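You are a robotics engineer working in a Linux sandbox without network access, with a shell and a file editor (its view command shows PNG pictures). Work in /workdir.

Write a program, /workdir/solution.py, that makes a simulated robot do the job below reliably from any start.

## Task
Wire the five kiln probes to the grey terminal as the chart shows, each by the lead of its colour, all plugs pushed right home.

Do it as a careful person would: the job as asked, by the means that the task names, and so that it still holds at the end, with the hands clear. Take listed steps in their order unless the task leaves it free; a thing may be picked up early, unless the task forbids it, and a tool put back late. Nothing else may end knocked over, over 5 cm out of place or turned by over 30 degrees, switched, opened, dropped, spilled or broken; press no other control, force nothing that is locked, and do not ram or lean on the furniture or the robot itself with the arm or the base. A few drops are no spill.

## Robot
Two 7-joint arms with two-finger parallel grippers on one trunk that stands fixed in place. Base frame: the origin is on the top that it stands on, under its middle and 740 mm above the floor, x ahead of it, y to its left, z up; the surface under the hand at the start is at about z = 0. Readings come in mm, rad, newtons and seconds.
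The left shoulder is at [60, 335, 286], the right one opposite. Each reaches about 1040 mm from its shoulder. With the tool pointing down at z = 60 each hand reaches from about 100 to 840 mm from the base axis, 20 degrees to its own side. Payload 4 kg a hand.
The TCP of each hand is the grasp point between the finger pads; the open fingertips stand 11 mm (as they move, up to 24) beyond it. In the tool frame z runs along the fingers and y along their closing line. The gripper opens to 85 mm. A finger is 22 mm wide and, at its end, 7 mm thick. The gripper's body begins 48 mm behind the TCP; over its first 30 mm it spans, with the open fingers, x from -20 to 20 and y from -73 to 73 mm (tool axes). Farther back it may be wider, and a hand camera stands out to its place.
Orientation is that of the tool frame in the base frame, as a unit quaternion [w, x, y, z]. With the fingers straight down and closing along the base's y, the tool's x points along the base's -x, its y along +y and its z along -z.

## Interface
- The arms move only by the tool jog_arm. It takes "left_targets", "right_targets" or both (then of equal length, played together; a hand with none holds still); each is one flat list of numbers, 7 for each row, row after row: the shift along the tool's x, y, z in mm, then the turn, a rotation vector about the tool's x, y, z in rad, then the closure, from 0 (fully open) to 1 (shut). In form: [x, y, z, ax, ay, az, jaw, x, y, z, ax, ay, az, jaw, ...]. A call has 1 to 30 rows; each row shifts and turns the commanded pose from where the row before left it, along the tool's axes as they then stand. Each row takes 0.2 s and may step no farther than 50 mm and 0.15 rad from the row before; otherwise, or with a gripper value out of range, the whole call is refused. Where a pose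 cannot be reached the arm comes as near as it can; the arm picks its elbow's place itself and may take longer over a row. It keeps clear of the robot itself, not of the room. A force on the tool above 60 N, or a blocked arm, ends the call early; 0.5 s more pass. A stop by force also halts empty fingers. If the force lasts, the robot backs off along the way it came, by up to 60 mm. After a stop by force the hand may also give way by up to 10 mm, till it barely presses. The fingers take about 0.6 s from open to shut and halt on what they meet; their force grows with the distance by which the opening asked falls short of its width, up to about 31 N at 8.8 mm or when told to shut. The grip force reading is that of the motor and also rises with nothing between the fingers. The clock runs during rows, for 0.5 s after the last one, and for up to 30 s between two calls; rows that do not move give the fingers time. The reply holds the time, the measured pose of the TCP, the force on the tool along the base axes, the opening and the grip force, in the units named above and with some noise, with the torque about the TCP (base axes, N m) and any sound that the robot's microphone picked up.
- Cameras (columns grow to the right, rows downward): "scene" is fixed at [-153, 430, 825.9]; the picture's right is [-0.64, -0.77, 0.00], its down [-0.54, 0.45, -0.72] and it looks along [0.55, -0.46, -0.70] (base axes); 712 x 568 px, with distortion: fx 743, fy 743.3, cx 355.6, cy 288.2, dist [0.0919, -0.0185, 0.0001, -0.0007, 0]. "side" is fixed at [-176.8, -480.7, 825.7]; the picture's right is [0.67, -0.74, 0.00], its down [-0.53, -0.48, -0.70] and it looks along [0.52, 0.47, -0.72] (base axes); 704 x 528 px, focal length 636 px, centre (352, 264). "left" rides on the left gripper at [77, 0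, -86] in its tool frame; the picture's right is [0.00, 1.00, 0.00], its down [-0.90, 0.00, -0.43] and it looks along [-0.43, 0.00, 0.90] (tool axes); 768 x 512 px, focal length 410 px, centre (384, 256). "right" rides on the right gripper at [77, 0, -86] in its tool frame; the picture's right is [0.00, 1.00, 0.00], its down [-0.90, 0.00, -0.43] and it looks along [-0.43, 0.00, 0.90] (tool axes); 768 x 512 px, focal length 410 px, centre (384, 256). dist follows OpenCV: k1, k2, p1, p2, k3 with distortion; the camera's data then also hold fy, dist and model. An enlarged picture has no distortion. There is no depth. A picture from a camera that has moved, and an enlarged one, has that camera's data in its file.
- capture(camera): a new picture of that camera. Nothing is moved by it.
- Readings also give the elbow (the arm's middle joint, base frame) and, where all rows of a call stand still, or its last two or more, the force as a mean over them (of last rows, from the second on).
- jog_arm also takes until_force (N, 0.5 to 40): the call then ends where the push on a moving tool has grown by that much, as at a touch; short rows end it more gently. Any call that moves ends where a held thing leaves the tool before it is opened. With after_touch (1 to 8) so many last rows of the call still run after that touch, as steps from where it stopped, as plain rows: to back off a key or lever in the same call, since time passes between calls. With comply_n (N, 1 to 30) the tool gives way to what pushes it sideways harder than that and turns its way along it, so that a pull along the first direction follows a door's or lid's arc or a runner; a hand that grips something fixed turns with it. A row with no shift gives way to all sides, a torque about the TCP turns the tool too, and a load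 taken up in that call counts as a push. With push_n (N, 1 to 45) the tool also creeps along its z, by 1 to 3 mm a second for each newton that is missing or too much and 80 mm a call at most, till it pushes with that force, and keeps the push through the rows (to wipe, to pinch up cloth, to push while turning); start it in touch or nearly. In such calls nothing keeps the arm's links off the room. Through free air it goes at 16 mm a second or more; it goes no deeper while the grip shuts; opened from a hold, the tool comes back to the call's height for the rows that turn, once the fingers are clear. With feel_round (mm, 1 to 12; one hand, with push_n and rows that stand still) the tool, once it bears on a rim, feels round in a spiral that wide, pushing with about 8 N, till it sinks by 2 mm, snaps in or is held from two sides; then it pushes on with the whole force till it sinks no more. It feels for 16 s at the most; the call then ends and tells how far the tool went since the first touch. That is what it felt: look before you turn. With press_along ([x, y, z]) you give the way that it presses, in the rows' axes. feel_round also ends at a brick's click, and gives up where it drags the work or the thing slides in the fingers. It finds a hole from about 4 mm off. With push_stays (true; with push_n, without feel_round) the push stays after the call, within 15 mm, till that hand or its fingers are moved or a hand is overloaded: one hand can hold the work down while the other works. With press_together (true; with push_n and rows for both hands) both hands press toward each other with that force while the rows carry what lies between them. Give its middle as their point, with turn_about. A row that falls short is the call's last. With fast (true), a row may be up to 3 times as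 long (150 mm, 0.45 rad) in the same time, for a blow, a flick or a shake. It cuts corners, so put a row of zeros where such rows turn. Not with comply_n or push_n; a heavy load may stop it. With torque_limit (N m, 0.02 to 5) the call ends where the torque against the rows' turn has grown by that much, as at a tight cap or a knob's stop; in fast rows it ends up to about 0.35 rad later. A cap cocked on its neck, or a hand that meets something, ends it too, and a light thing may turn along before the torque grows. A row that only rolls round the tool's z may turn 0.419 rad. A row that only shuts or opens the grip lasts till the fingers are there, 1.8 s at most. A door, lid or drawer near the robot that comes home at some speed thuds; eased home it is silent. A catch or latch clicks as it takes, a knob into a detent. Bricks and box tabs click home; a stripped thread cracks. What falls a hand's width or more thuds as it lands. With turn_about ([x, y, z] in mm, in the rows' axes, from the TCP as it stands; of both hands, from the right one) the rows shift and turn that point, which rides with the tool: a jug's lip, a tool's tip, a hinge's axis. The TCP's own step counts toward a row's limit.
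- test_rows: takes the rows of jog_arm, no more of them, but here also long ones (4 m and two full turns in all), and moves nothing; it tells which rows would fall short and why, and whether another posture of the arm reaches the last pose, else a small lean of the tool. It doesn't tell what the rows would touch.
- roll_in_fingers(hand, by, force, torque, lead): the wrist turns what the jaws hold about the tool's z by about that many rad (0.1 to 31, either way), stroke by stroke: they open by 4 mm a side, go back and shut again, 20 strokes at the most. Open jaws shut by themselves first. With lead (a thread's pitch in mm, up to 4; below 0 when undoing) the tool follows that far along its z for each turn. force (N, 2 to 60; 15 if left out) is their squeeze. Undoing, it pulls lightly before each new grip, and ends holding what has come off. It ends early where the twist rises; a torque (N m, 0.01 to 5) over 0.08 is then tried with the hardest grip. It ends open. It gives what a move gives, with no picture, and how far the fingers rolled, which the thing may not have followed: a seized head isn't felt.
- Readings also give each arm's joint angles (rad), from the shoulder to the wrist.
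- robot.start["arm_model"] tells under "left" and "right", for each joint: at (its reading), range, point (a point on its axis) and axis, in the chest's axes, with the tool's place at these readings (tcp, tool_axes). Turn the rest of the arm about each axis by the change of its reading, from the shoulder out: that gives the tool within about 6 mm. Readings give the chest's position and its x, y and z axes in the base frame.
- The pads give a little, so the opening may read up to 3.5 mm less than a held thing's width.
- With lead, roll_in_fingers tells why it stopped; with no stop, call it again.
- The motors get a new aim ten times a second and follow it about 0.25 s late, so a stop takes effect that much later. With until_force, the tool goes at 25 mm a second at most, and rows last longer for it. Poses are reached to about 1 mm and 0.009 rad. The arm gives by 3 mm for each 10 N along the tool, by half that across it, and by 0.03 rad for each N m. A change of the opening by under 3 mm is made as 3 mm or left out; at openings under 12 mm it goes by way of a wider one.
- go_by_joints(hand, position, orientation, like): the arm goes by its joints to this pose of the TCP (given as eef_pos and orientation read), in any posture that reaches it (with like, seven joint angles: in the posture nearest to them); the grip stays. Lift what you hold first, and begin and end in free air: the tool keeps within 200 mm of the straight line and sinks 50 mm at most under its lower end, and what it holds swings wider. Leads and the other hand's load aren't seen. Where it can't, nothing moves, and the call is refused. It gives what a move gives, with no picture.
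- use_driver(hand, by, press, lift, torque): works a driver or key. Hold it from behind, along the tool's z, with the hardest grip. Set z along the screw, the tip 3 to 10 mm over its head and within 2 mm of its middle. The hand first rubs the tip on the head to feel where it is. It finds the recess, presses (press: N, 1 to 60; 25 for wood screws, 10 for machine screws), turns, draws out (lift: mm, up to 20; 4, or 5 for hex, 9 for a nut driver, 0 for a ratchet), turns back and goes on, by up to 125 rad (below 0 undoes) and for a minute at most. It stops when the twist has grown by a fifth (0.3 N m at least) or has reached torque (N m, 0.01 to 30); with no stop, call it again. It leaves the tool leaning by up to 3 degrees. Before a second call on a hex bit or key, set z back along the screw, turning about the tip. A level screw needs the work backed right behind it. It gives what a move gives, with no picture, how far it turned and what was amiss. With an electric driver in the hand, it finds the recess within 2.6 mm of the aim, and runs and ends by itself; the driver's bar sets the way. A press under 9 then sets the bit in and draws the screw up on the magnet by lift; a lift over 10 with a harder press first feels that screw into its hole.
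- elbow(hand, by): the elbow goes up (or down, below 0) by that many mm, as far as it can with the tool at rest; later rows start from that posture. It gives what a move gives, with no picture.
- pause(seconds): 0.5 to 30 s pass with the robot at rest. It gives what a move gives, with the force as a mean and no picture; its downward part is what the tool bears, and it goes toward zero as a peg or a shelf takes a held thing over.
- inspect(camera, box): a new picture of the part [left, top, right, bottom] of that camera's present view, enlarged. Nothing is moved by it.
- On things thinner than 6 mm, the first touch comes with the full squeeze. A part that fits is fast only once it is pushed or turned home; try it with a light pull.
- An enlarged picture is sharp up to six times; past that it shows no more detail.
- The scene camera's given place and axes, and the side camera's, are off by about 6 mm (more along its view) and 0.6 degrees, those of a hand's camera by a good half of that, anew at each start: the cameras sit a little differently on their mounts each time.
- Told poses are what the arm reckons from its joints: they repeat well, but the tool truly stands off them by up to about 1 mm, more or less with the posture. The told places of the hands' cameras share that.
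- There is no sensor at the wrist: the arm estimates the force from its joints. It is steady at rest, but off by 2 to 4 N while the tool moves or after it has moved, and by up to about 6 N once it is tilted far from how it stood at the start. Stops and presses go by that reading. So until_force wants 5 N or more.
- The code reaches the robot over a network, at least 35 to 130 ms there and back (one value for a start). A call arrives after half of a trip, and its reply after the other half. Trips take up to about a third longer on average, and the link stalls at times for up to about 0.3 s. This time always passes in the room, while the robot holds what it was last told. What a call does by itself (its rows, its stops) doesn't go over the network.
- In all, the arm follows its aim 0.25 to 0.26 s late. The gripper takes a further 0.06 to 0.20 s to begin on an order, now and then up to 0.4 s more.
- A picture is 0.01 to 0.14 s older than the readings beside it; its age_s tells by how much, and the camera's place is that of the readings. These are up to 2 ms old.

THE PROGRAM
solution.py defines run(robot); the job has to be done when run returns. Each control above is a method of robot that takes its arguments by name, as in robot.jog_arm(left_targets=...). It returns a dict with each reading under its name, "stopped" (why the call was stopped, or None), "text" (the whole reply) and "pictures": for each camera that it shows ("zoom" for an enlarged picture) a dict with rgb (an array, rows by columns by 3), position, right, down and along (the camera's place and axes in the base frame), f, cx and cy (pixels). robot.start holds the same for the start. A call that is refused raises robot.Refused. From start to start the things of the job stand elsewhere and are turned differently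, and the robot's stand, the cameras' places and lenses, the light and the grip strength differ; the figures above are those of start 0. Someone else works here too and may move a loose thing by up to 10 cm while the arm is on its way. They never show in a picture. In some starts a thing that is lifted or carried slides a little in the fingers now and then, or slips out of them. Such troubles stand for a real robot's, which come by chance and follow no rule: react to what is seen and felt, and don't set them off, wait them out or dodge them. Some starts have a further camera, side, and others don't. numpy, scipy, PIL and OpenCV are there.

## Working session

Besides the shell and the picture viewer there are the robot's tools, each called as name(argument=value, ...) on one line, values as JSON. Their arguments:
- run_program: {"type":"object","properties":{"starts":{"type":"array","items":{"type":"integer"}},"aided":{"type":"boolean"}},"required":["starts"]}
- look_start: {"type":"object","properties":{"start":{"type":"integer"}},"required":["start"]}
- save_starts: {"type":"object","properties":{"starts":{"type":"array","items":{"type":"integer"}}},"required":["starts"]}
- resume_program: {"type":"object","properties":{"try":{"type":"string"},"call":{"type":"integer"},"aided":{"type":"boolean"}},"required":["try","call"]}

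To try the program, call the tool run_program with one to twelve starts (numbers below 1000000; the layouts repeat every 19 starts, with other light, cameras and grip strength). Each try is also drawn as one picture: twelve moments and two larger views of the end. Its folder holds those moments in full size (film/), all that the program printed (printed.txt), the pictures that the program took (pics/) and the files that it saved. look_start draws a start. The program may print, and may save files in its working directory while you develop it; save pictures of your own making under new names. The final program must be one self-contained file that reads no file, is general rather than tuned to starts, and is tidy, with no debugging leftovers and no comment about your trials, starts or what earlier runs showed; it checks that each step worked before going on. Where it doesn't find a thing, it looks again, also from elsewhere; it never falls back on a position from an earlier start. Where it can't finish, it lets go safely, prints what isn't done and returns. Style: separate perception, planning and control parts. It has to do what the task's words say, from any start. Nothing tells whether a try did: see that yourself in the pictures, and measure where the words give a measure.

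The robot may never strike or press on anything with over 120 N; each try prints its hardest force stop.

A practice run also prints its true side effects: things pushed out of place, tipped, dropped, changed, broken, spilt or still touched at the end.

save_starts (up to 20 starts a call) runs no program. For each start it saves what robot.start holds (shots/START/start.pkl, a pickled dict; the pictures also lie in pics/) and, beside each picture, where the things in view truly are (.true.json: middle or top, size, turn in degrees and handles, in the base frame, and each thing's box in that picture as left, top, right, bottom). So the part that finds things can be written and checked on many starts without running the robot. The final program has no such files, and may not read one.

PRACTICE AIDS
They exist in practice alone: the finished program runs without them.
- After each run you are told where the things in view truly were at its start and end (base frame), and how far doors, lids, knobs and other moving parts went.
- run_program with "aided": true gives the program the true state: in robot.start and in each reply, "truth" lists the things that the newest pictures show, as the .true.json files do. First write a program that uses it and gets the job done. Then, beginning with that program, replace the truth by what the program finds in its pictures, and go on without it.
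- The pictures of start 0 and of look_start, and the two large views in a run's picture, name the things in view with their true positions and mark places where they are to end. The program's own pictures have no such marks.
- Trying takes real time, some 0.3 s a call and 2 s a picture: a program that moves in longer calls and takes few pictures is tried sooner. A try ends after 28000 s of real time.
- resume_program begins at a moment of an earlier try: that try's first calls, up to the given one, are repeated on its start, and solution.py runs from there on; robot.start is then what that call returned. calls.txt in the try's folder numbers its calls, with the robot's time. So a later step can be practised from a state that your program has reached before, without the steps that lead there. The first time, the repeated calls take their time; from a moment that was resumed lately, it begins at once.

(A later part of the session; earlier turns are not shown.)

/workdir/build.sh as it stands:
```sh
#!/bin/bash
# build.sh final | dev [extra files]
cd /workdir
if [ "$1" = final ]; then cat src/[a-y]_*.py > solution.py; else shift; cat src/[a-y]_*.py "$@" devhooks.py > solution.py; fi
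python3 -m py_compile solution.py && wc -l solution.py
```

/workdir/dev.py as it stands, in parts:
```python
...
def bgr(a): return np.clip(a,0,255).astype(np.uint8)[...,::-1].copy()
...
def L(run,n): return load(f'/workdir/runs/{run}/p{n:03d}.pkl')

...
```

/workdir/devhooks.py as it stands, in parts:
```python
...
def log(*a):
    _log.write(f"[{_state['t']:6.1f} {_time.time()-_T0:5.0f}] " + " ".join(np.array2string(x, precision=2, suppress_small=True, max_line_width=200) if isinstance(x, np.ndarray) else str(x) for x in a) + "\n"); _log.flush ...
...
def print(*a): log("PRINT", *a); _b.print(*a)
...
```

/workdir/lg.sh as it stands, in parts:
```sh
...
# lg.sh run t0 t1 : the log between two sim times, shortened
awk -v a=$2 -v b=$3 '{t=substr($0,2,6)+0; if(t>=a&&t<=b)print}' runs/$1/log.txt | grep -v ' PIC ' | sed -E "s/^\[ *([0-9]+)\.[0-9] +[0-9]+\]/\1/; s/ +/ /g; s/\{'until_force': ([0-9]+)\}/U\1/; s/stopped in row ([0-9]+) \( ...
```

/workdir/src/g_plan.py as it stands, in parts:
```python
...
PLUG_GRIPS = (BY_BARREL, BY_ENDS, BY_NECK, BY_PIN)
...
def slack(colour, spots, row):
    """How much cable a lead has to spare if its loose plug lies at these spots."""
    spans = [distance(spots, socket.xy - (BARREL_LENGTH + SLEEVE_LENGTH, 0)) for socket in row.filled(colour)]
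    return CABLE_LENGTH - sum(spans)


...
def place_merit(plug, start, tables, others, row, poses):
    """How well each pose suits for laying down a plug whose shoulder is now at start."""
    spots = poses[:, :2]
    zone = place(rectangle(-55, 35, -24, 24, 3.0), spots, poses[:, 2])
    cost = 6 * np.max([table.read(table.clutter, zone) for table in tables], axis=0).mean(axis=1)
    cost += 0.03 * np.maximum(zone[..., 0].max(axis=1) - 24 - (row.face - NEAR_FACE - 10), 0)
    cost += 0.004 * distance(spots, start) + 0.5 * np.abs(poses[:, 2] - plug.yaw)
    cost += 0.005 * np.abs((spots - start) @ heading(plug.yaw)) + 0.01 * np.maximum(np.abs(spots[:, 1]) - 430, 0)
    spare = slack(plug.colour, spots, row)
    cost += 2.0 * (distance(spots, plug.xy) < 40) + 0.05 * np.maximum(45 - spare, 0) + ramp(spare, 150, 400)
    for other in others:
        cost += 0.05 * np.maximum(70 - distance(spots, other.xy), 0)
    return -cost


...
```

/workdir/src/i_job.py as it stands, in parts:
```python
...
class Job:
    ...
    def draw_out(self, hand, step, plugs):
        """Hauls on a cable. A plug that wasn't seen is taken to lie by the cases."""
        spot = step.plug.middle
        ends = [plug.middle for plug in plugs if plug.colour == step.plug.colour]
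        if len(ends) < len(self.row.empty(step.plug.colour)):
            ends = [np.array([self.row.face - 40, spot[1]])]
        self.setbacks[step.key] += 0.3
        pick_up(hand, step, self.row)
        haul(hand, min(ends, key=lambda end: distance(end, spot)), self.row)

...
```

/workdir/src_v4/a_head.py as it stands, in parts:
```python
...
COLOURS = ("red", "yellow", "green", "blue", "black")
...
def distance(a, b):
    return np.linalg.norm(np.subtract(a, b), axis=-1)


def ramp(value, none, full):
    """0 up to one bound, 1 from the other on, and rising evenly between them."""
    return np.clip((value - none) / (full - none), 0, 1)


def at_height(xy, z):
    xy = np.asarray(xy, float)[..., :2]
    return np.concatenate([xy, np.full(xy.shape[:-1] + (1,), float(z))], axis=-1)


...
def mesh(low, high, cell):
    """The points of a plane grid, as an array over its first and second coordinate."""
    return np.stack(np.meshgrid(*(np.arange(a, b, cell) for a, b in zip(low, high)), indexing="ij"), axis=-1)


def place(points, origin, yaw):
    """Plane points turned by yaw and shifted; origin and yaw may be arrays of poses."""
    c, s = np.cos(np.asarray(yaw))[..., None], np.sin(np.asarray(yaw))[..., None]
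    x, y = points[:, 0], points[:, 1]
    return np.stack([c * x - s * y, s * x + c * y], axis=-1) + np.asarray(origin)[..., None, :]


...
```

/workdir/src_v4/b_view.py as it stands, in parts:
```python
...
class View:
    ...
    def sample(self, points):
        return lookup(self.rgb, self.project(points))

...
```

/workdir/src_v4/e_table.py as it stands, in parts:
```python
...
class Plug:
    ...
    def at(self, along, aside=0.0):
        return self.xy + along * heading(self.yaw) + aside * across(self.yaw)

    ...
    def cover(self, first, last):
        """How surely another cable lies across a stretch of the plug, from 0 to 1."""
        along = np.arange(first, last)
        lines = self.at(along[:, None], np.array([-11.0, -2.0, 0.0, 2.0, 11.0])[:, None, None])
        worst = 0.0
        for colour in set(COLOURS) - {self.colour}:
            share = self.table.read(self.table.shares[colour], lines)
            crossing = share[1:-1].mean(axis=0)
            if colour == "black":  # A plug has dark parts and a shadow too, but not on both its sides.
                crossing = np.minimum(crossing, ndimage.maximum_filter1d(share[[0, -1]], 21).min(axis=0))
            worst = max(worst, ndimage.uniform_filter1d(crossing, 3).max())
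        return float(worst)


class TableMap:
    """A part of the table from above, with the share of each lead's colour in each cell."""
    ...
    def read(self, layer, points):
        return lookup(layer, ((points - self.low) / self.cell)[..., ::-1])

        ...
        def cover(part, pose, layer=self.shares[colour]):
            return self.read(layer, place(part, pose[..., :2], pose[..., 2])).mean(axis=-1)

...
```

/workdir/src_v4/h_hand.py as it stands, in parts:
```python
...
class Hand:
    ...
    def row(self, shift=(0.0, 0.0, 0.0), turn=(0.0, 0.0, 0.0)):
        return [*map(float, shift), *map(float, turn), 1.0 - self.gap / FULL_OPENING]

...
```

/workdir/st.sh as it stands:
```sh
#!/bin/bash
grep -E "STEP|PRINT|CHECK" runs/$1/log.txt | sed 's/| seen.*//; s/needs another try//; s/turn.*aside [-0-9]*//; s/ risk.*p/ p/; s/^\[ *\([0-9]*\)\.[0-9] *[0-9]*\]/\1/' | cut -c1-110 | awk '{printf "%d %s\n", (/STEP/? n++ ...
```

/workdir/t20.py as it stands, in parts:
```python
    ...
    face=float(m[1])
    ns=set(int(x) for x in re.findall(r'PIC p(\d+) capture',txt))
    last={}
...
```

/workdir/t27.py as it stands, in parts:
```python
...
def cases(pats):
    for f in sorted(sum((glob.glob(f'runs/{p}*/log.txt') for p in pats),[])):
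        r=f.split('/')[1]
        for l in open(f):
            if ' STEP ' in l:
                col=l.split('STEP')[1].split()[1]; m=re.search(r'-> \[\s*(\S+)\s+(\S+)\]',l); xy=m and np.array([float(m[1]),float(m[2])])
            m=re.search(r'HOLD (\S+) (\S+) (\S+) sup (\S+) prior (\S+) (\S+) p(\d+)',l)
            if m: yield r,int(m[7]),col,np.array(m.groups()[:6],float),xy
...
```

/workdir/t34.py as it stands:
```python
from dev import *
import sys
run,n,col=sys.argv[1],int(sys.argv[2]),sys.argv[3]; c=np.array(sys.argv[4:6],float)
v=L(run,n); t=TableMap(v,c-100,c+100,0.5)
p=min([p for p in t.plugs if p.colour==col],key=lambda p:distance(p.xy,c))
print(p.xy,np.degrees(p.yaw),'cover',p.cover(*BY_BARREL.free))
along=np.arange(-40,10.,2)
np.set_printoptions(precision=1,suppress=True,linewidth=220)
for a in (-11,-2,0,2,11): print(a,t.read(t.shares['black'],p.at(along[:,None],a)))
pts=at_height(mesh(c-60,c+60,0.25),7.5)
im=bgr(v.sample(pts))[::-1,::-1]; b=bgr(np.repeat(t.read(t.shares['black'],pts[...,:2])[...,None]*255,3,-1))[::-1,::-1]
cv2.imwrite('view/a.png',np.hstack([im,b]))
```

View /workdir/view/a.png

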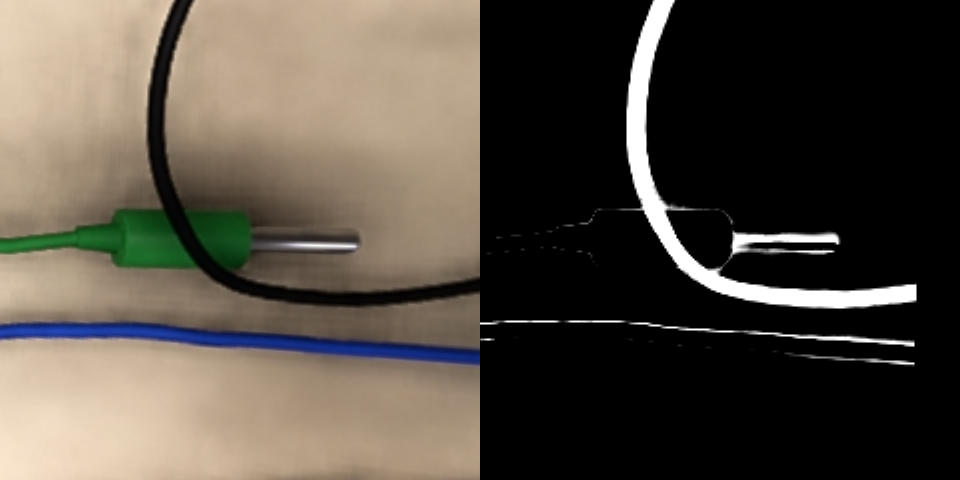

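```bash
cd /workdir && cp -r src src_v5 && python3 - <<'E'
def sub(f,a,b,n=1):
    s=open('src/'+f).read(); assert s.count(a)>=1,(f,a); assert n==0 or s.count(a)==n,(f,a,s.count(a)); open('src/'+f,'w').write(s.replace(a,b))
sub('e_table.py','''        along = np.arange(first, last)
''','''        slant = 12
        along = np.arange(first - slant, last + slant)
''')
sub('e_table.py','maximum_filter1d(share[[0, -1]], 21)','maximum_filter1d(share[[0, -1]], 2 * slant + 1)')
sub('e_table.py','uniform_filter1d(crossing, 3).max()','uniform_filter1d(crossing, 3)[slant:-slant].max()')
sub('i_job.py','''        """Hauls on a cable. A plug that wasn't seen is taken to lie by the cases."""''','''        """Hauls on a cable. A plug that wasn't seen is taken to lie by the cases or by the robot's foot."""''')
sub('i_job.py','''ends = [np.array([self.row.face - 40, spot[1]])]''','''ends = [np.array([x, spot[1]]) for x in (30, self.row.face - 40)]''')
sub('g_plan.py','''    spare = slack(plug.colour, spots, row)
''','''    cost += 0.03 * np.maximum(135 - spots[:, 0] - 100 * np.cos(poses[:, 2]), 0)  # Its cable may push it out of sight.
    spare = slack(plug.colour, spots, row)
''')
E
python3 t34.py 018_start27 237 green 269 -137 | head -1
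cat > t35.py <<'E'
# cover old vs new on all close looks
from dev import *
import re,sys
def old(self, first, last):
    along = np.arange(first, last)
    lines = self.at(along[:, None], np.array([-11.0, -2.0, 0.0, 2.0, 11.0])[:, None, None])
    worst = 0.0
    for colour in set(COLOURS) - {self.colour}:
        share = self.table.read(self.table.shares[colour], lines)
        crossing = share[1:-1].mean(axis=0)
        if colour == "black": crossing = np.minimum(crossing, ndimage.maximum_filter1d(share[[0, -1]], 21).min(axis=0))
        worst = max(worst, ndimage.uniform_filter1d(crossing, 3).max())
    return float(worst)
ims=[];N=0
for f in sorted(glob.glob('runs/01[48]_*/log.txt')):
    r=f.split('/')[1]
    for l in open(f):
        m=re.search(r'PIC p(\d+)',l)
        if m: n=int(m[1])
        m=re.search(r'CLOSE \[ *(\S+) +([-\d.]+)',l)
        if m:
            c=np.array([float(m[1]),float(m[2])]); v=L(r,n); t=TableMap(v,c-100,c+100,0.5)
            for p in t.plugs:
                if distance(p.xy,c)>60 or p.score<.5: continue
                N+=1
                d=[(g.name,round(old(p,*g.free),2),round(p.cover(*g.free),2)) for g in PLUG_GRIPS]
                d=[x for x in d if abs(ramp(x[1],.3,.6)-ramp(x[2],.3,.6))>.3]
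                if d:
                    print(len(ims),r,n,p.colour,d)
                    g=mesh((-60,-35),(45,35),0.5); im=bgr(v.sample(at_height(place(g.reshape(-1,2),p.xy,p.yaw).reshape(g.shape),7.5)))[::-1,::-1].copy()
                    cv2.putText(im,str(len(ims)),(2,14),0,.5,(255,0,255)); ims.append(im)
print(N)
while len(ims)%10: ims.append(ims[0]*0)
cv2.imwrite('view/a.png',np.vstack([np.hstack(ims[k:k+10]) for k in range(0,len(ims),10)]))
E
python3 t35.py
```

```text
[ 269.52702511 -137.18091937] -88.9507047513635 cover 0.9387234449386597
0 014_start118 26 red [('pin', 0.0, 0.39)]
1 014_start126 32 yellow [('pin', 0.0, 1.0)]
2 014_start126 35 yellow [('ends', 0.05, 0.43)]
3 014_start126 100 green [('neck', 0.0, 0.89)]
4 014_start126 103 green [('ends', 0.0, 0.39)]
5 018_start22 50 blue [('pin', 0.0, 0.89)]
6 018_start23 72 blue [('pin', 0.3, 0.4)]
7 018_start27 237 green [('barrel', 0.22, 0.94)]
8 018_start27 280 yellow [('pin', 0.02, 0.83)]
307
```

View /workdir/view/a.png

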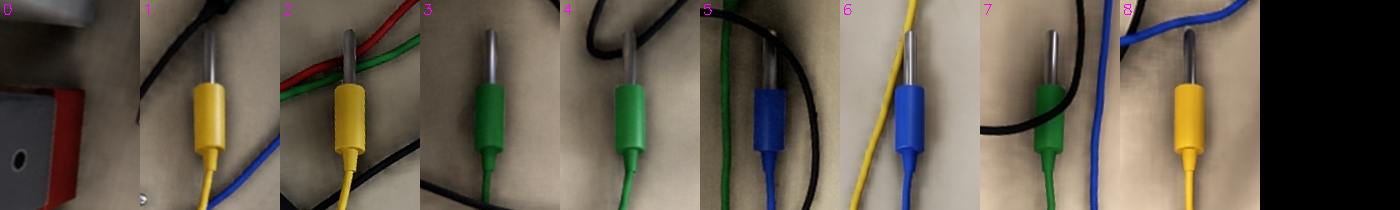

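```bash
cd /workdir && ./build.sh dev && cat > ver.py <<'E'
# ver.py : check pasted end states is done by eye; this summarises the logs of a run
import sys,glob,re
for d in sorted(glob.glob(f'runs/{sys.argv[1]}_*')):
    t=open(d+'/log.txt').read()
    print(d[5:],'steps',t.count(' STEP '),'none',t.count('CLOSE none'),'stops',t.count('tool passed'),re.findall(r'PRINT (.*)',t))
E
```

```text
1704 solution.py
```

run_program(starts=[190,191,192,195,198,204])

```text
start 190: the program ran to its end; ended at 2202 s after 1020 calls; force stops 1, the hardest at 66 N; side effects: none; picture: runs/019_start190/film.png
truly, at the start (base frame, mm): red lead middle [337.0, -18.0, 3.0]; red plug middle [333.0, 242.0, 7.0], turned 1.0 degrees; red plug middle [339.0, -277.0, 7.0], turned -180.0 degrees; yellow lead middle [165.0, -3.0, 3.0]; yellow plug middle [143.0, 256.0, 7.0], turned -176.0 degrees; yellow plug middle [188.0, -262.0, 7.0], turned 5.0 degrees; green lead middle [295.0, -13.0, 3.0]; green plug middle [288.0, 247.0, 7.0], turned -179.0 degrees; green plug middle [302.0, -273.0, 7.0], turned 2.0 degrees; black lead middle [417.0, -31.0, 3.0]; black plug middle [425.0, 229.0, 7.0], turned 178.0 degrees; black plug middle [412.0, -291.0, 7.0], turned -1.0 degrees; blue lead middle [267.0, -135.0, 3.0]; blue plug middle [242.0, 123.0, 7.0], turned 6.0 degrees; blue plug middle [291.0, -394.0, 7.0], turned -175.0 degrees; wiring chart middle [715.0, -57.0, 133.0], turned -90.0 degrees
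truly, at the end (base frame, mm): red lead middle [392.0, 144.0, 46.0]; red plug middle [454.0, 350.0, 50.0], turned -89.0 degrees; red plug middle [454.0, 50.0, 50.0], turned -93.0 degrees; yellow lead middle [334.0, 138.0, 24.0]; yellow plug middle [455.0, 275.0, 50.0], turned 56.0 degrees; yellow plug middle [455.0, 0.0, 50.0], turned 96.0 degrees; green lead middle [385.0, 76.0, 29.0]; green plug middle [455.0, 200.0, 50.0], turned 90.0 degrees; green plug middle [455.0, 100.0, 50.0], turned 90.0 degrees; black lead middle [392.0, -90.0, 64.0]; black plug middle [454.0, -100.0, 50.0], turned -90.0 degrees; black plug middle [454.0, -215.0, 50.0], turned -91.0 degrees; blue lead middle [364.0, -159.0, 36.0]; blue plug middle [455.0, -50.0, 50.0], turned -91.0 degrees; blue plug middle [455.0, -320.0, 50.0], turned 92.0 degrees; wiring chart middle [715.0, -57.0, 133.0], turned -90.0 degrees
The green plug needs another try: it sits badly in the fingers.
The black plug needs another try: the hand was held back.
The black plug needs another try: it slipped out of the fingers.
The black plug needs another try: it slipped out of the fingers.
The black plug needs another try: the hand was held back.
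The blue plug needs another try: it didn't snap home.
The blue plug needs another try: it didn't snap home.
The blue plug needs another try: it didn't snap home.
The blue plug needs another try: it didn't snap home.
The blue plug needs another try: it didn't snap home.
The blue plug needs another try: it slipped out of the fingers.
The blue plug needs another try: it didn't snap home.
The blue plug needs another try: it didn't snap home.
The blue plug needs another try: it didn't snap home.
The blue plug needs another try: it sits badly in the fingers.
The blue plug needs another try: it sits badly in the fingers.
The blue plug needs another try: the fingers missed it.
All five probes are wired.

start 191: the program ran to its end; ended at 926 s after 450 calls; force stops 0; side effects: none; picture: runs/019_start191/film.png
truly, at the start (base frame, mm): red lead middle [434.0, -95.0, 3.0]; red plug middle [437.0, 165.0, 7.0], turned 0.0 degrees; red plug middle [430.0, -355.0, 7.0], turned 179.0 degrees; yellow lead middle [205.0, 94.0, 3.0]; yellow plug middle [219.0, 353.0, 7.0], turned 177.0 degrees; yellow plug middle [193.0, -166.0, 7.0], turned -2.0 degrees; green lead middle [316.0, -119.0, 3.0]; green plug middle [293.0, 140.0, 8.0], turned -7.0 degrees; green plug middle [337.0, -377.0, 7.0], turned -176.0 degrees; black lead middle [389.0, -10.0, 3.0]; black plug middle [359.0, 249.0, 7.0], turned -174.0 degrees; black plug middle [421.0, -268.0, 7.0], turned 7.0 degrees; blue lead middle [284.0, 6.0, 3.0]; blue plug middle [313.0, 264.0, 7.0], turned -6.0 degrees; blue plug middle [254.0, -252.0, 7.0], turned 173.0 degrees; wiring chart middle [700.0, -81.0, 133.0], turned -94.0 degrees
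truly, at the end (base frame, mm): red lead middle [338.0, 201.0, 22.0]; red plug middle [455.0, 350.0, 50.0], turned 88.0 degrees; red plug middle [455.0, 50.0, 50.0], turned -91.0 degrees; yellow lead middle [332.0, 141.0, 26.0]; yellow plug middle [455.0, 275.0, 50.0], turned 86.0 degrees; yellow plug middle [455.0, 0.0, 50.0], turned -94.0 degrees; green lead middle [319.0, 133.0, 23.0]; green plug middle [455.0, 200.0, 50.0], turned -91.0 degrees; green plug middle [455.0, 100.0, 50.0], turned -92.0 degrees; black lead middle [362.0, -85.0, 32.0]; black plug middle [455.0, -100.0, 50.0], turned -89.0 degrees; black plug middle [455.0, -215.0, 50.0], turned -90.0 degrees; blue lead middle [332.0, -177.0, 25.0]; blue plug middle [455.0, -50.0, 50.0], turned -90.0 degrees; blue plug middle [455.0, -320.0, 50.0], turned -91.0 degrees; wiring chart middle [700.0, -81.0, 133.0], turned -94.0 degrees
The black plug needs another try: it slipped out of the fingers.
The red plug needs another try: it didn't snap home.
All five probes are wired.

start 192: the program ran to its end; ended at 728 s after 339 calls; force stops 0; side effects: none; picture: runs/019_start192/film.png
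truly, at the start (base frame, mm): red lead middle [415.0, -15.0, 4.0]; red plug middle [400.0, 243.0, 7.0], turned 179.0 degrees; red plug middle [418.0, -274.0, 7.0], turned 2.0 degrees; yellow lead middle [348.0, 202.0, 3.0]; yellow plug middle [305.0, 458.0, 7.0], turned -170.0 degrees; yellow plug middle [410.0, -50.0, 8.0], turned 12.0 degrees; green lead middle [296.0, 74.0, 3.0]; green plug middle [291.0, 335.0, 7.0], turned -179.0 degrees; green plug middle [301.0, -185.0, 7.0], turned 2.0 degrees; black lead middle [401.0, 103.0, 3.0]; black plug middle [426.0, 360.0, 7.0], turned 174.0 degrees; black plug middle [373.0, -154.0, 7.0], turned -3.0 degrees; blue lead middle [238.0, 56.0, 3.0]; blue plug middle [256.0, 315.0, 7.0], turned -4.0 degrees; blue plug middle [218.0, -204.0, 7.0], turned 175.0 degrees; wiring chart middle [714.0, 55.0, 133.0], turned -90.0 degrees
truly, at the end (base frame, mm): red lead middle [365.0, 301.0, 28.0]; red plug middle [455.0, 450.0, 50.0], turned -87.0 degrees; red plug middle [455.0, 150.0, 50.0], turned -91.0 degrees; yellow lead middle [336.0, 219.0, 21.0]; yellow plug middle [455.0, 375.0, 50.0], turned -90.0 degrees; yellow plug middle [455.0, 100.0, 50.0], turned -90.0 degrees; green lead middle [321.0, 232.0, 22.0]; green plug middle [455.0, 300.0, 50.0], turned -89.0 degrees; green plug middle [455.0, 200.0, 50.0], turned 99.0 degrees; black lead middle [327.0, -81.0, 25.0]; black plug middle [455.0, 0.0, 50.0], turned -90.0 degrees; black plug middle [455.0, -115.0, 50.0], turned -90.0 degrees; blue lead middle [330.0, -90.0, 23.0]; blue plug middle [455.0, 50.0, 50.0], turned -87.0 degrees; blue plug middle [455.0, -220.0, 50.0], turned -95.0 degrees; wiring chart middle [714.0, 55.0, 133.0], turned -90.0 degrees
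All five probes are wired.

start 195: the program ran to its end; ended at 719 s after 330 calls; force stops 0; side effects: none; picture: runs/019_start195/film.png
truly, at the start (base frame, mm): red lead middle [420.0, -109.0, 4.0]; red plug middle [335.0, 133.0, 7.0], turned -153.0 degrees; red plug middle [433.0, -364.0, 7.0], turned -5.0 degrees; yellow lead middle [206.0, 89.0, 3.0]; yellow plug middle [185.0, 347.0, 7.0], turned -176.0 degrees; yellow plug middle [227.0, -171.0, 7.0], turned 5.0 degrees; green lead middle [318.0, 50.0, 3.0]; green plug middle [339.0, 309.0, 7.0], turned 175.0 degrees; green plug middle [296.0, -209.0, 8.0], turned -26.0 degrees; black lead middle [418.0, 21.0, 3.0]; black plug middle [423.0, 280.0, 7.0], turned 2.0 degrees; black plug middle [358.0, -229.0, 7.0], turned 154.0 degrees; blue lead middle [296.0, -80.0, 3.0]; blue plug middle [258.0, 177.0, 7.0], turned 9.0 degrees; blue plug middle [332.0, -337.0, 7.0], turned -172.0 degrees; wiring chart middle [714.0, -45.0, 133.0], turned -90.0 degrees
truly, at the end (base frame, mm): red lead middle [338.0, 199.0, 21.0]; red plug middle [455.0, 350.0, 50.0], turned 86.0 degrees; red plug middle [455.0, 50.0, 50.0], turned -93.0 degrees; yellow lead middle [333.0, 137.0, 22.0]; yellow plug middle [455.0, 275.0, 50.0], turned 77.0 degrees; yellow plug middle [455.0, 0.0, 50.0], turned 93.0 degrees; green lead middle [350.0, 87.0, 26.0]; green plug middle [455.0, 200.0, 50.0], turned -91.0 degrees; green plug middle [455.0, 100.0, 50.0], turned 89.0 degrees; black lead middle [397.0, -109.0, 19.0]; black plug middle [455.0, -100.0, 50.0], turned -90.0 degrees; black plug middle [455.0, -215.0, 50.0], turned -93.0 degrees; blue lead middle [367.0, -135.0, 32.0]; blue plug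 middle [455.0, -50.0, 50.0], turned -90.0 degrees; blue plug middle [455.0, -320.0, 50.0], turned 94.0 degrees; wiring chart middle [714.0, -45.0, 133.0], turned -90.0 degrees
The red plug needs another try: the fingers missed it.
All five probes are wired.

start 198: the program ran to its end; ended at 770 s after 351 calls; force stops 0; side effects: none; picture: runs/019_start198/film.png
truly, at the start (base frame, mm): red lead middle [332.0, -181.0, 3.0]; red plug middle [324.0, 79.0, 7.0], turned 2.0 degrees; red plug middle [338.0, -441.0, 7.0], turned -179.0 degrees; yellow lead middle [192.0, -89.0, 3.0]; yellow plug middle [169.0, 170.0, 7.0], turned -175.0 degrees; yellow plug middle [217.0, -348.0, 7.0], turned 6.0 degrees; green lead middle [307.0, -40.0, 3.0]; green plug middle [315.0, 220.0, 7.0], turned 178.0 degrees; green plug middle [301.0, -299.0, 7.0], turned -1.0 degrees; black lead middle [374.0, 50.0, 3.0]; black plug middle [345.0, 309.0, 7.0], turned -174.0 degrees; black plug middle [404.0, -208.0, 7.0], turned 7.0 degrees; blue lead middle [256.0, 16.0, 3.0]; blue plug middle [274.0, 275.0, 7.0], turned -4.0 degrees; blue plug middle [236.0, -243.0, 7.0], turned 175.0 degrees; wiring chart middle [692.0, -119.0, 133.0], turned -88.0 degrees
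truly, at the end (base frame, mm): red lead middle [342.0, 137.0, 19.0]; red plug middle [455.0, 300.0, 50.0], turned 83.0 degrees; red plug middle [455.0, 0.0, 50.0], turned 93.0 degrees; yellow lead middle [332.0, 87.0, 26.0]; yellow plug middle [455.0, 225.0, 50.0], turned 87.0 degrees; yellow plug middle [455.0, -50.0, 50.0], turned 93.0 degrees; green lead middle [320.0, 79.0, 22.0]; green plug middle [455.0, 150.0, 50.0], turned -90.0 degrees; green plug middle [455.0, 50.0, 50.0], turned 93.0 degrees; black lead middle [356.0, -280.0, 49.0]; black plug middle [455.0, -150.0, 50.0], turned 92.0 degrees; black plug middle [455.0, -265.0, 50.0], turned 90.0 degrees; blue lead middle [332.0, -233.0, 26.0]; blue plug middle [455.0, -100.0, 50.0], turned -87.0 degrees; blue plug middle [455.0, -370.0, 50.0], turned 91.0 degrees; wiring chart middle [692.0, -119.0, 133.0], turned -88.0 degrees
The blue plug needs another try: it slipped out of the fingers.
All five probes are wired.

start 204: the program ran to its end; ended at 678 s after 321 calls; force stops 0; side effects: none; picture: runs/019_start204/film.png
truly, at the start (base frame, mm): red lead middle [360.0, -79.0, 3.0]; red plug middle [323.0, 179.0, 7.0], turned 8.0 degrees; red plug middle [395.0, -336.0, 7.0], turned -173.0 degrees; yellow lead middle [251.0, 159.0, 3.0]; yellow plug middle [285.0, 417.0, 7.0], turned 172.0 degrees; yellow plug middle [218.0, -99.0, 7.0], turned -7.0 degrees; green lead middle [310.0, 74.0, 3.0]; green plug middle [328.0, 334.0, 7.0], turned 176.0 degrees; green plug middle [293.0, -185.0, 7.0], turned -3.0 degrees; black lead middle [430.0, 45.0, 3.0]; black plug middle [435.0, 305.0, 7.0], turned 179.0 degrees; black plug middle [429.0, -215.0, 7.0], turned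 0.0 degrees; blue lead middle [250.0, -42.0, 4.0]; blue plug middle [177.0, 198.0, 7.0], turned 34.0 degrees; blue plug middle [259.0, -300.0, 7.0], turned -180.0 degrees; wiring chart middle [693.0, -27.0, 133.0], turned -96.0 degrees
truly, at the end (base frame, mm): red lead middle [383.0, 214.0, 28.0]; red plug middle [455.0, 400.0, 50.0], turned 91.0 degrees; red plug middle [455.0, 100.0, 50.0], turned -91.0 degrees; yellow lead middle [356.0, 152.0, 20.0]; yellow plug middle [455.0, 325.0, 50.0], turned -87.0 degrees; yellow plug middle [455.0, 50.0, 50.0], turned -120.0 degrees; green lead middle [320.0, 192.0, 23.0]; green plug middle [455.0, 250.0, 50.0], turned 88.0 degrees; green plug middle [455.0, 150.0, 50.0], turned -98.0 degrees; black lead middle [399.0, -24.0, 36.0]; black plug middle [455.0, -50.0, 50.0], turned 89.0 degrees; black plug middle [455.0, -165.0, 50.0], turned 90.0 degrees; blue lead middle [344.0, -115.0, 18.0]; blue plug middle [455.0, 0.0, 50.0], turned -90.0 degrees; blue plug middle [455.0, -270.0, 50.0], turned -93.0 degrees; wiring chart middle [693.0, -27.0, 133.0], turned -96.0 degrees
The green plug needs another try: it didn't snap home.
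All five probes are wired.
```

```bash
cd /workdir; python3 ver.py 019 | cut -c1-60; ./st.sh 019_start190 0 200 | cut -c1-100
```

```text
019_start190 steps 49 none 10 stops 2 ['The green plug needs
019_start191 steps 23 none 2 stops 0 ['The black plug needs 
019_start192 steps 16 none 0 stops 0 ['All five probes are w
019_start195 steps 18 none 1 stops 0 ['The red plug needs an
019_start198 steps 16 none 0 stops 0 ['The blue plug needs a
019_start204 steps 16 none 1 stops 0 ["The green plug needs 
0 18 STEP right red barrel at [ 336. -283.] yaw -90  -> [463.  48.] cost -0.69 p011 
1 44 STEP left red barrel at [334. 341.] yaw 81  -> [459. 350.] cost -1.42 p015 
2 92 STEP left black ends at [426. 233.] yaw 90  -> None cost -0.10 p019 
3 132 STEP left green barrel at [305. 246.] yaw 75  -> [461. 200.] cost 0.64 p022 
3 175 PRINT The green plug : it sits badly in the fingers.
4 190 STEP left green barrel at [309.  59.] yaw 66  -> [461. 200.] cost 0.19 p026 
5 237 STEP right green barrel at [ 314. -205.] yaw -90  -> [462.  99.] cost -1.36 p030 
6 294 STEP right black ends at [ 405. -309.] yaw -112  -> None cost 0.70 p034 
7 335 STEP right black barrel at [ 311. -245.] yaw -90  -> [ 457. -215.] cost 0.44 p037 
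8 383 STEP left black barrel at [307. 181.] yaw 127  -> [ 456. -100.] cost 2.96 p041 
8 421 PRINT The black plug : the hand was held back.
9 436 STEP right black barrel at [208.  69.] yaw -98  -> [ 456. -100.] cost -0.25 p044 
9 480 PRINT The black plug : it slipped out of the fingers.
9 494 CHECK p047 [('red', 30.0), ('green', 28.0), ('red', 27.5), ('green', 27.5)]
9 494 CHECK p048 [('black', 31.0), ('black', -1.0)]
9 496 CHECK p049 [('red', 30.5), ('green', 29.0), ('red', 28.0), ('green', 28.0)]
9 496 CHECK p050 [('black', 31.5), ('black', -1.0)]
9 498 CHECK p051 [('red', 30.0), ('green', 28.0), ('red', 27.5), ('green', 27.5)]
9 498 CHECK p052 [('black', 30.5), ('black', -1.0)]
10 500 STEP left black barrel at [381. -81.] yaw 34  -> [ 456. -100.] cost -2.03 p054 
10 533 PRINT The black plug : it slipped out of the fingers.
10 547 CHECK p057 [('red', 30.5), ('green', 28.0), ('red', 28.0), ('green', 28.0)]
10 547 CHECK p058 [('black', 31.0), ('black', -1.0)]
10 548 CHECK p059 [('red', 31.0), ('green', 29.0), ('red', 28.5), ('green', 28.5)]
10 548 CHECK p060 [('black', 31.0), ('black', -1.0)]
10 550 CHECK p061 [('red', 29.5), ('green', 27.5), ('red', 27.5), ('green', 27.5)]
10 550 CHECK p062 [('black', 31.0), ('black', -1.0)]
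11 553 STEP right black ends at [ 378. -106.] yaw 3  -> None cost -1.48 p064 
12 592 STEP right black ends at [305. -81.] yaw 83  -> None cost 1.19 p067 
13 598 STEP right black barrel at [ 302. -115.] yaw -106  -> [456. -99.] cost 0.96 p070 
14 606 STEP left black ends at [308. -86.] yaw 78  -> None cost 1.29 p073 
15 612 STEP right black barrel at [ 304. -114.] yaw -105  -> [456. -99.] cost 1.42 p076 
16 620 STEP right black ends at [309. -87.] yaw 75  -> None cost 1.66 p079 
17 627 STEP left black ends at [ 302. -113.] yaw -107  -> None cost 1.75 p082 
18 634 STEP left black barrel at [313. -84.] yaw 74  -> [456. -99.] cost 1.66 p085 
19 640 STEP right black barrel at [ 300. -136.] yaw -99  -> [456. -99.] cost 1.87 p088 
20 649 STEP right black neck at [309. -87.] yaw 75  -> None cost 1.88 p091 
20 662 PRINT The black plug : the hand was held back.
21 689 STEP right black barrel at [ 306. -130.] yaw -114  -> [456. -99.] cost 2.29 p094 
22 789 STEP left blue barrel at [244. 126.] yaw 94  -> [456. -49.] cost 0.64 p098 
22 856 PRINT The blue plug : it didn't snap home.
23 872 STEP left blue barrel at [207.  88.] yaw 97  -> [456. -50.] cost 0.45 p102 
23 936 PRINT The blue plug : it didn't snap home.
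24 952 STEP right blue barrel at [ 305. -460.] yaw -78  -> [ 457. -319.] cost -1.31 p106 
25 1004 STEP left blue barrel at [254.  46.] yaw 90  -> [456. -50.] cost -1.18 p110 
25 1069 PRINT The blue plug : it didn't snap home.
26 1084 STEP left blue barrel at [199.  18.] yaw 90  -> [456. -50.] cost 0.50 p114 
26 1148 PRINT The blue plug : it didn't snap home.
27 1164 STEP right blue ends at [248. -13.] yaw 81  -> None cost 0.66 p118 
28 1203 STEP right blue ends at [295. -11.] yaw 63  -> None cost 1.28 p121 
29 1239 STEP left blue barrel at [265.  19.] yaw 63  -> [456. -50.] cost 1.82 p124 
29 1300 PRINT The blue plug : it didn't snap home.
30 1315 STEP right blue ends at [293. -30.] yaw 60  -> None cost 2.00 p128 
31 1351 STEP right blue ends at [249. -12.] yaw 59  -> None cost 2.84 p131 
31 1369 PRINT The blue plug : it slipped out of the fingers.
32 1384 STEP right blue barrel at [231.  -7.] yaw 70  -> [456. -50.] cost 3.34 p134 
32 1455 PRINT The blue plug : it didn't snap home.
33 1483 STEP left blue barrel at [257. -63.] yaw 115  -> [456. -51.] cost 3.31 p138 
33 1546 PRINT The blue plug : it didn't snap home.
34 1563 STEP right blue barrel at [ 225. -110.] yaw 118  -> [456. -50.] cost 3.62 p142 
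34 1627 PRINT The blue plug : it didn't snap home.
35 1655 STEP left blue ends at [275. -98.] yaw 150  -> None cost 3.58 p146 
36 1661 STEP right blue pin at [270. -95.] yaw 151  -> None cost 4.06 p149 
37 1699 STEP right blue barrel at [243. -66.] yaw 139  -> [456. -50.] cost 4.60 p152 
37 1742 PRINT The blue plug : it sits badly in the fingers.
38 1767 STEP right blue neck at [ 225. -118.] yaw 176  -> None cost 4.59 p156 
39 1808 STEP left blue barrel at [273.   1.] yaw 102  -> [456. -50.] cost 4.78 p159 
39 1845 PRINT The blue plug : it sits badly in the fingers.
40 1861 STEP left blue ends at [249. -30.] yaw 109  -> None cost 5.36 p163 
41 1897 STEP left blue cable at [274.  15.] yaw 90  -> None cost 5.79 p166 
42 1904 STEP right blue cable at [315. -31.] yaw 10  -> None cost 5.56 p169 
42 1914 PRINT The blue plug : the fingers missed it.
43 1929 STEP left blue ends at [281.  13.] yaw 90  -> None cost 5.89 p172 
44 1967 STEP left blue barrel at [248.   6.] yaw 100  -> [456. -50.] cost 6.33 p175 
45 2019 STEP right yellow ends at [ 185. -267.] yaw -85  -> None cost 2.91 p179 
46 2061 STEP right yellow barrel at [ 297. -179.] yaw -83  -> [463.  -3.] cost 0.49 p182 
47 2106 STEP left yellow ends at [139. 262.] yaw 72  -> None cost 1.37 p186 
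48 2149 STEP left yellow barrel at [319. 186.] yaw 28  -> [460. 275.] cost -1.34 p189 
48 2200 CHECK p192 [('red', 30.5), ('yellow', 29.5), ('green', 28.0), ('red', 28.5), ('green', 27.5)
48 2200 CHECK p193 [('blue', 31.0), ('black', 31.0), ('yellow', 33.5), ('blue', 31.5), ('black', 32.
48 2200 PRINT All five probes are wired.
```

```bash
cd /workdir && for r in 019_start191 019_start204; do grep -B22 "snap home" runs/$r/log.txt | grep -v "PIC\|test_rows" | sed -E "s/ q \[[^]]*\]//; s/\{'until_force': ([0-9]+)\}/U\1/; s/ +/ /g; s/stopped in row ([0-9]+) \([a-z]+ hand\):/STOP\1/" | cut -c1-170; echo; done
```

```text
[ 348.7 649] #192 jog r 5 U15 [415.5, 49.4, 69.7] yaw 0.5 pitch 0.9 F [-3.9, -10.6, 1.0] op 14.9 30.4 
[ 351.8 660] #193 jog r 15 U25 [443.5, 49.6, 67.9] yaw 0.8 pitch -1.0 F [1.5, -3.1, 0.2] op 14.9 30.9 STOP13 the force on the tool change 
[ 353.3 664] #194 jog r 8 U18 [443.7, 49.6, 67.9] yaw 1.0 pitch -1.6 F [0.9, -2.8, -0.7] op 14.9 30.8 STOP5 force 
[ 354.2 667] #195 jog r 1 [444.9, 52.1, 68.6] yaw 0.7 pitch -0.8 F [3.6, 1.7, -1.4] op 24.3 0.1 
[ 355.0 670] #196 jog r 1 [441.9, 51.4, 69.0] yaw 0.6 pitch -0.3 F [10.6, 1.1, -0.8] op 24.3 0.1 
[ 356.1 674] #197 jog r 1 [441.0, 49.6, 69.4] yaw 0.6 pitch -0.2 F [8.9, -1.2, 0.4] op 14.9 30.6 
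[ 358.3 680] #198 jog r 8 U30 [443.9, 50.0, 69.5] yaw 1.2 pitch -2.5 F [2.0, -2.7, 0.8] op 14.9 30.7 STOP8 force 
[ 359.8 686] #199 jog r 7 U18 [444.1, 50.2, 69.4] yaw 1.2 pitch -2.8 F [2.1, -1.7, -0.7] op 15.1 30.8 STOP5 force 
[ 360.7 688] #200 jog r 1 [445.3, 51.5, 69.6] yaw 0.8 pitch -2.2 F [4.7, 1.7, -2.7] op 23.5 0.1 
[ 361.5 690] #201 jog r 1 [442.6, 51.4, 70.5] yaw 0.6 pitch -1.6 F [12.4, 2.7, -3.3] op 23.2 0.1 
[ 362.4 692] #202 jog r 1 [441.3, 49.6, 71.9] yaw 1.1 pitch -2.0 F [8.5, -0.4, -0.7] op 14.9 30.2 
[ 364.9 699] #203 jog r 8 U35 [445.0, 50.2, 71.5] yaw 1.7 pitch -4.8 F [0.0, -2.9, -1.0] op 15.1 31.0 STOP8 force 
[ 366.4 703] #204 jog r 7 U18 [445.1, 50.4, 71.5] yaw 1.7 pitch -5.1 F [0.5, -1.7, -1.7] op 15.1 30.4 STOP5 force 
[ 367.3 706] #205 jog r 1 [445.7, 53.1, 72.1] yaw 1.8 pitch -4.3 F [0.9, 1.4, -1.2] op 23.5 0.0 
[ 368.1 707] #206 jog r 1 [443.1, 51.5, 71.8] yaw 1.5 pitch -3.9 F [10.5, 1.9, -3.0] op 23.5 0.0 
[ 369.0 710] #207 jog r 1 [441.1, 49.8, 71.6] yaw 1.3 pitch -4.0 F [7.2, -1.4, -1.2] op 14.9 30.5 
[ 370.1 714] #208 jog r 3 [388.7, 45.7, 70.4] yaw 1.5 pitch -4.4 F [1.7, -7.2, -1.8] op 14.9 30.4 
[ 370.1 714] PLACE [312. -44.54] yaw -86
[ 380.9 746] #210 jog r 16 U20 [309.6, -20.9, 47.8] yaw -75.0 pitch -0.3 F [2.0, -1.7, -1.5] op 14.9 30.6 
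[ 382.9 751] #211 jog r 6 U6 [309.8, -21.0, 30.6] yaw -75.0 pitch -0.2 F [2.2, -2.5, -0.6] op 14.9 31.0 STOP6 force 
[ 383.6 753] #212 jog r 1 [309.6, -20.7, 32.1] yaw -75.0 pitch -0.2 F [2.8, -2.7, -1.2] op 14.9 31.5 
[ 384.8 755] #213 jog r 1 [309.3, -20.8, 31.8] yaw -75.0 pitch -0.2 F [1.5, -1.1, -1.7] op 23.5 0.0 
[ 384.8 755] PRINT The red plug needs another try: it didn't snap home.

[ 280.8 541] #144 jog l 2 [405.3, 250.2, 70.1] yaw 0.0 pitch 0.0 F [0.3, 1.0, -0.8] op 14.7 34.9 
[ 282.3 546] #145 jog l 5 U15 [420.6, 249.5, 69.4] yaw -0.1 pitch -0.2 F [-1.7, 1.7, -2.5] op 14.7 35.1 
[ 284.9 555] #146 jog l 14 U25 [438.8, 249.9, 69.4] yaw -0.3 pitch -0.8 F [-2.8, 0.8, -1.7] op 14.7 34.9 STOP10 force 
[ 286.2 559] #147 jog l 9 U18 [438.9, 249.9, 69.3] yaw -0.3 pitch -0.7 F [-2.4, 0.0, -2.0] op 14.7 34.7 STOP4 force 
[ 287.1 561] #148 jog l 1 [438.9, 249.7, 70.2] yaw -0.3 pitch 0.3 F [0.6, -1.1, -1.1] op 24.3 0.0 
[ 287.9 562] #149 jog l 1 [438.0, 249.9, 70.3] yaw -0.3 pitch 0.3 F [1.7, 0.3, -1.4] op 24.3 0.2 
[ 289.0 566] #150 jog l 1 [438.0, 249.9, 70.3] yaw -0.3 pitch 0.3 F [1.5, 0.1, -1.4] op 14.7 35.0 
[ 290.8 572] #151 jog l 9 U30 [439.3, 249.9, 69.1] yaw -0.5 pitch -1.3 F [0.5, 1.1, -0.1] op 14.7 34.5 STOP6 force 
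[ 292.2 578] #152 jog l 9 U18 [438.9, 249.8, 69.0] yaw -0.3 pitch -0.5 F [-0.7, 1.0, -0.9] op 14.7 34.7 STOP4 force 
[ 293.1 580] #153 jog l 1 [439.2, 249.9, 70.1] yaw -0.3 pitch 0.0 F [-0.7, 1.0, -1.2] op 23.7 0.1 
[ 293.9 582] #154 jog l 1 [437.9, 249.8, 70.4] yaw -0.3 pitch 0.0 F [-0.1, 0.1, -1.8] op 23.7 0.1 
[ 295.0 584] #155 jog l 1 [437.9, 249.8, 70.4] yaw -0.3 pitch 0.0 F [-0.3, -0.1, -1.9] op 14.7 35.0 
[ 297.0 590] #156 jog l 9 U35 [440.4, 249.8, 68.8] yaw -0.3 pitch -2.6 F [-0.2, -0.8, -1.4] op 14.7 35.2 STOP7 force 
[ 298.5 594] #157 jog l 9 U18 [440.5, 249.9, 69.0] yaw -0.7 pitch -3.0 F [-2.9, -0.6, -1.8] op 14.7 35.0 STOP4 force 
[ 299.4 596] #158 jog l 1 [440.5, 249.9, 68.9] yaw -0.6 pitch -2.4 F [-1.3, 0.0, -2.0] op 24.3 0.1 
[ 300.1 598] #159 jog l 1 [438.6, 250.3, 69.0] yaw -0.6 pitch -2.4 F [-0.3, -0.5, -3.8] op 24.3 0.1 
[ 301.1 601] #160 jog l 1 [438.5, 250.2, 69.0] yaw -0.6 pitch -2.4 F [-0.2, -0.8, -3.6] op 14.7 34.8 
[ 302.2 604] #161 jog l 3 [394.1, 250.1, 69.6] yaw -0.6 pitch -2.3 F [-0.4, 1.9, -2.8] op 14.7 35.1 
[ 302.2 605] PLACE [357. 291.02] yaw 86
[ 311.1 632] #163 jog l 17 U20 [355.1, 271.3, 46.4] yaw 86.1 pitch -0.3 F [-0.8, -0.3, -1.4] op 14.7 34.4 
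[ 312.7 637] #164 jog l 5 U6 [355.3, 271.0, 27.2] yaw 86.1 pitch -0.3 F [-0.5, 0.9, -0.1] op 14.7 35.1 
[ 313.6 640] #165 jog l 1 [355.3, 271.0, 27.3] yaw 86.1 pitch -0.3 F [-0.2, 0.6, 0.1] op 24.3 0.1 
[ 313.6 640] PRINT The green plug needs another try: it didn't snap home.
```

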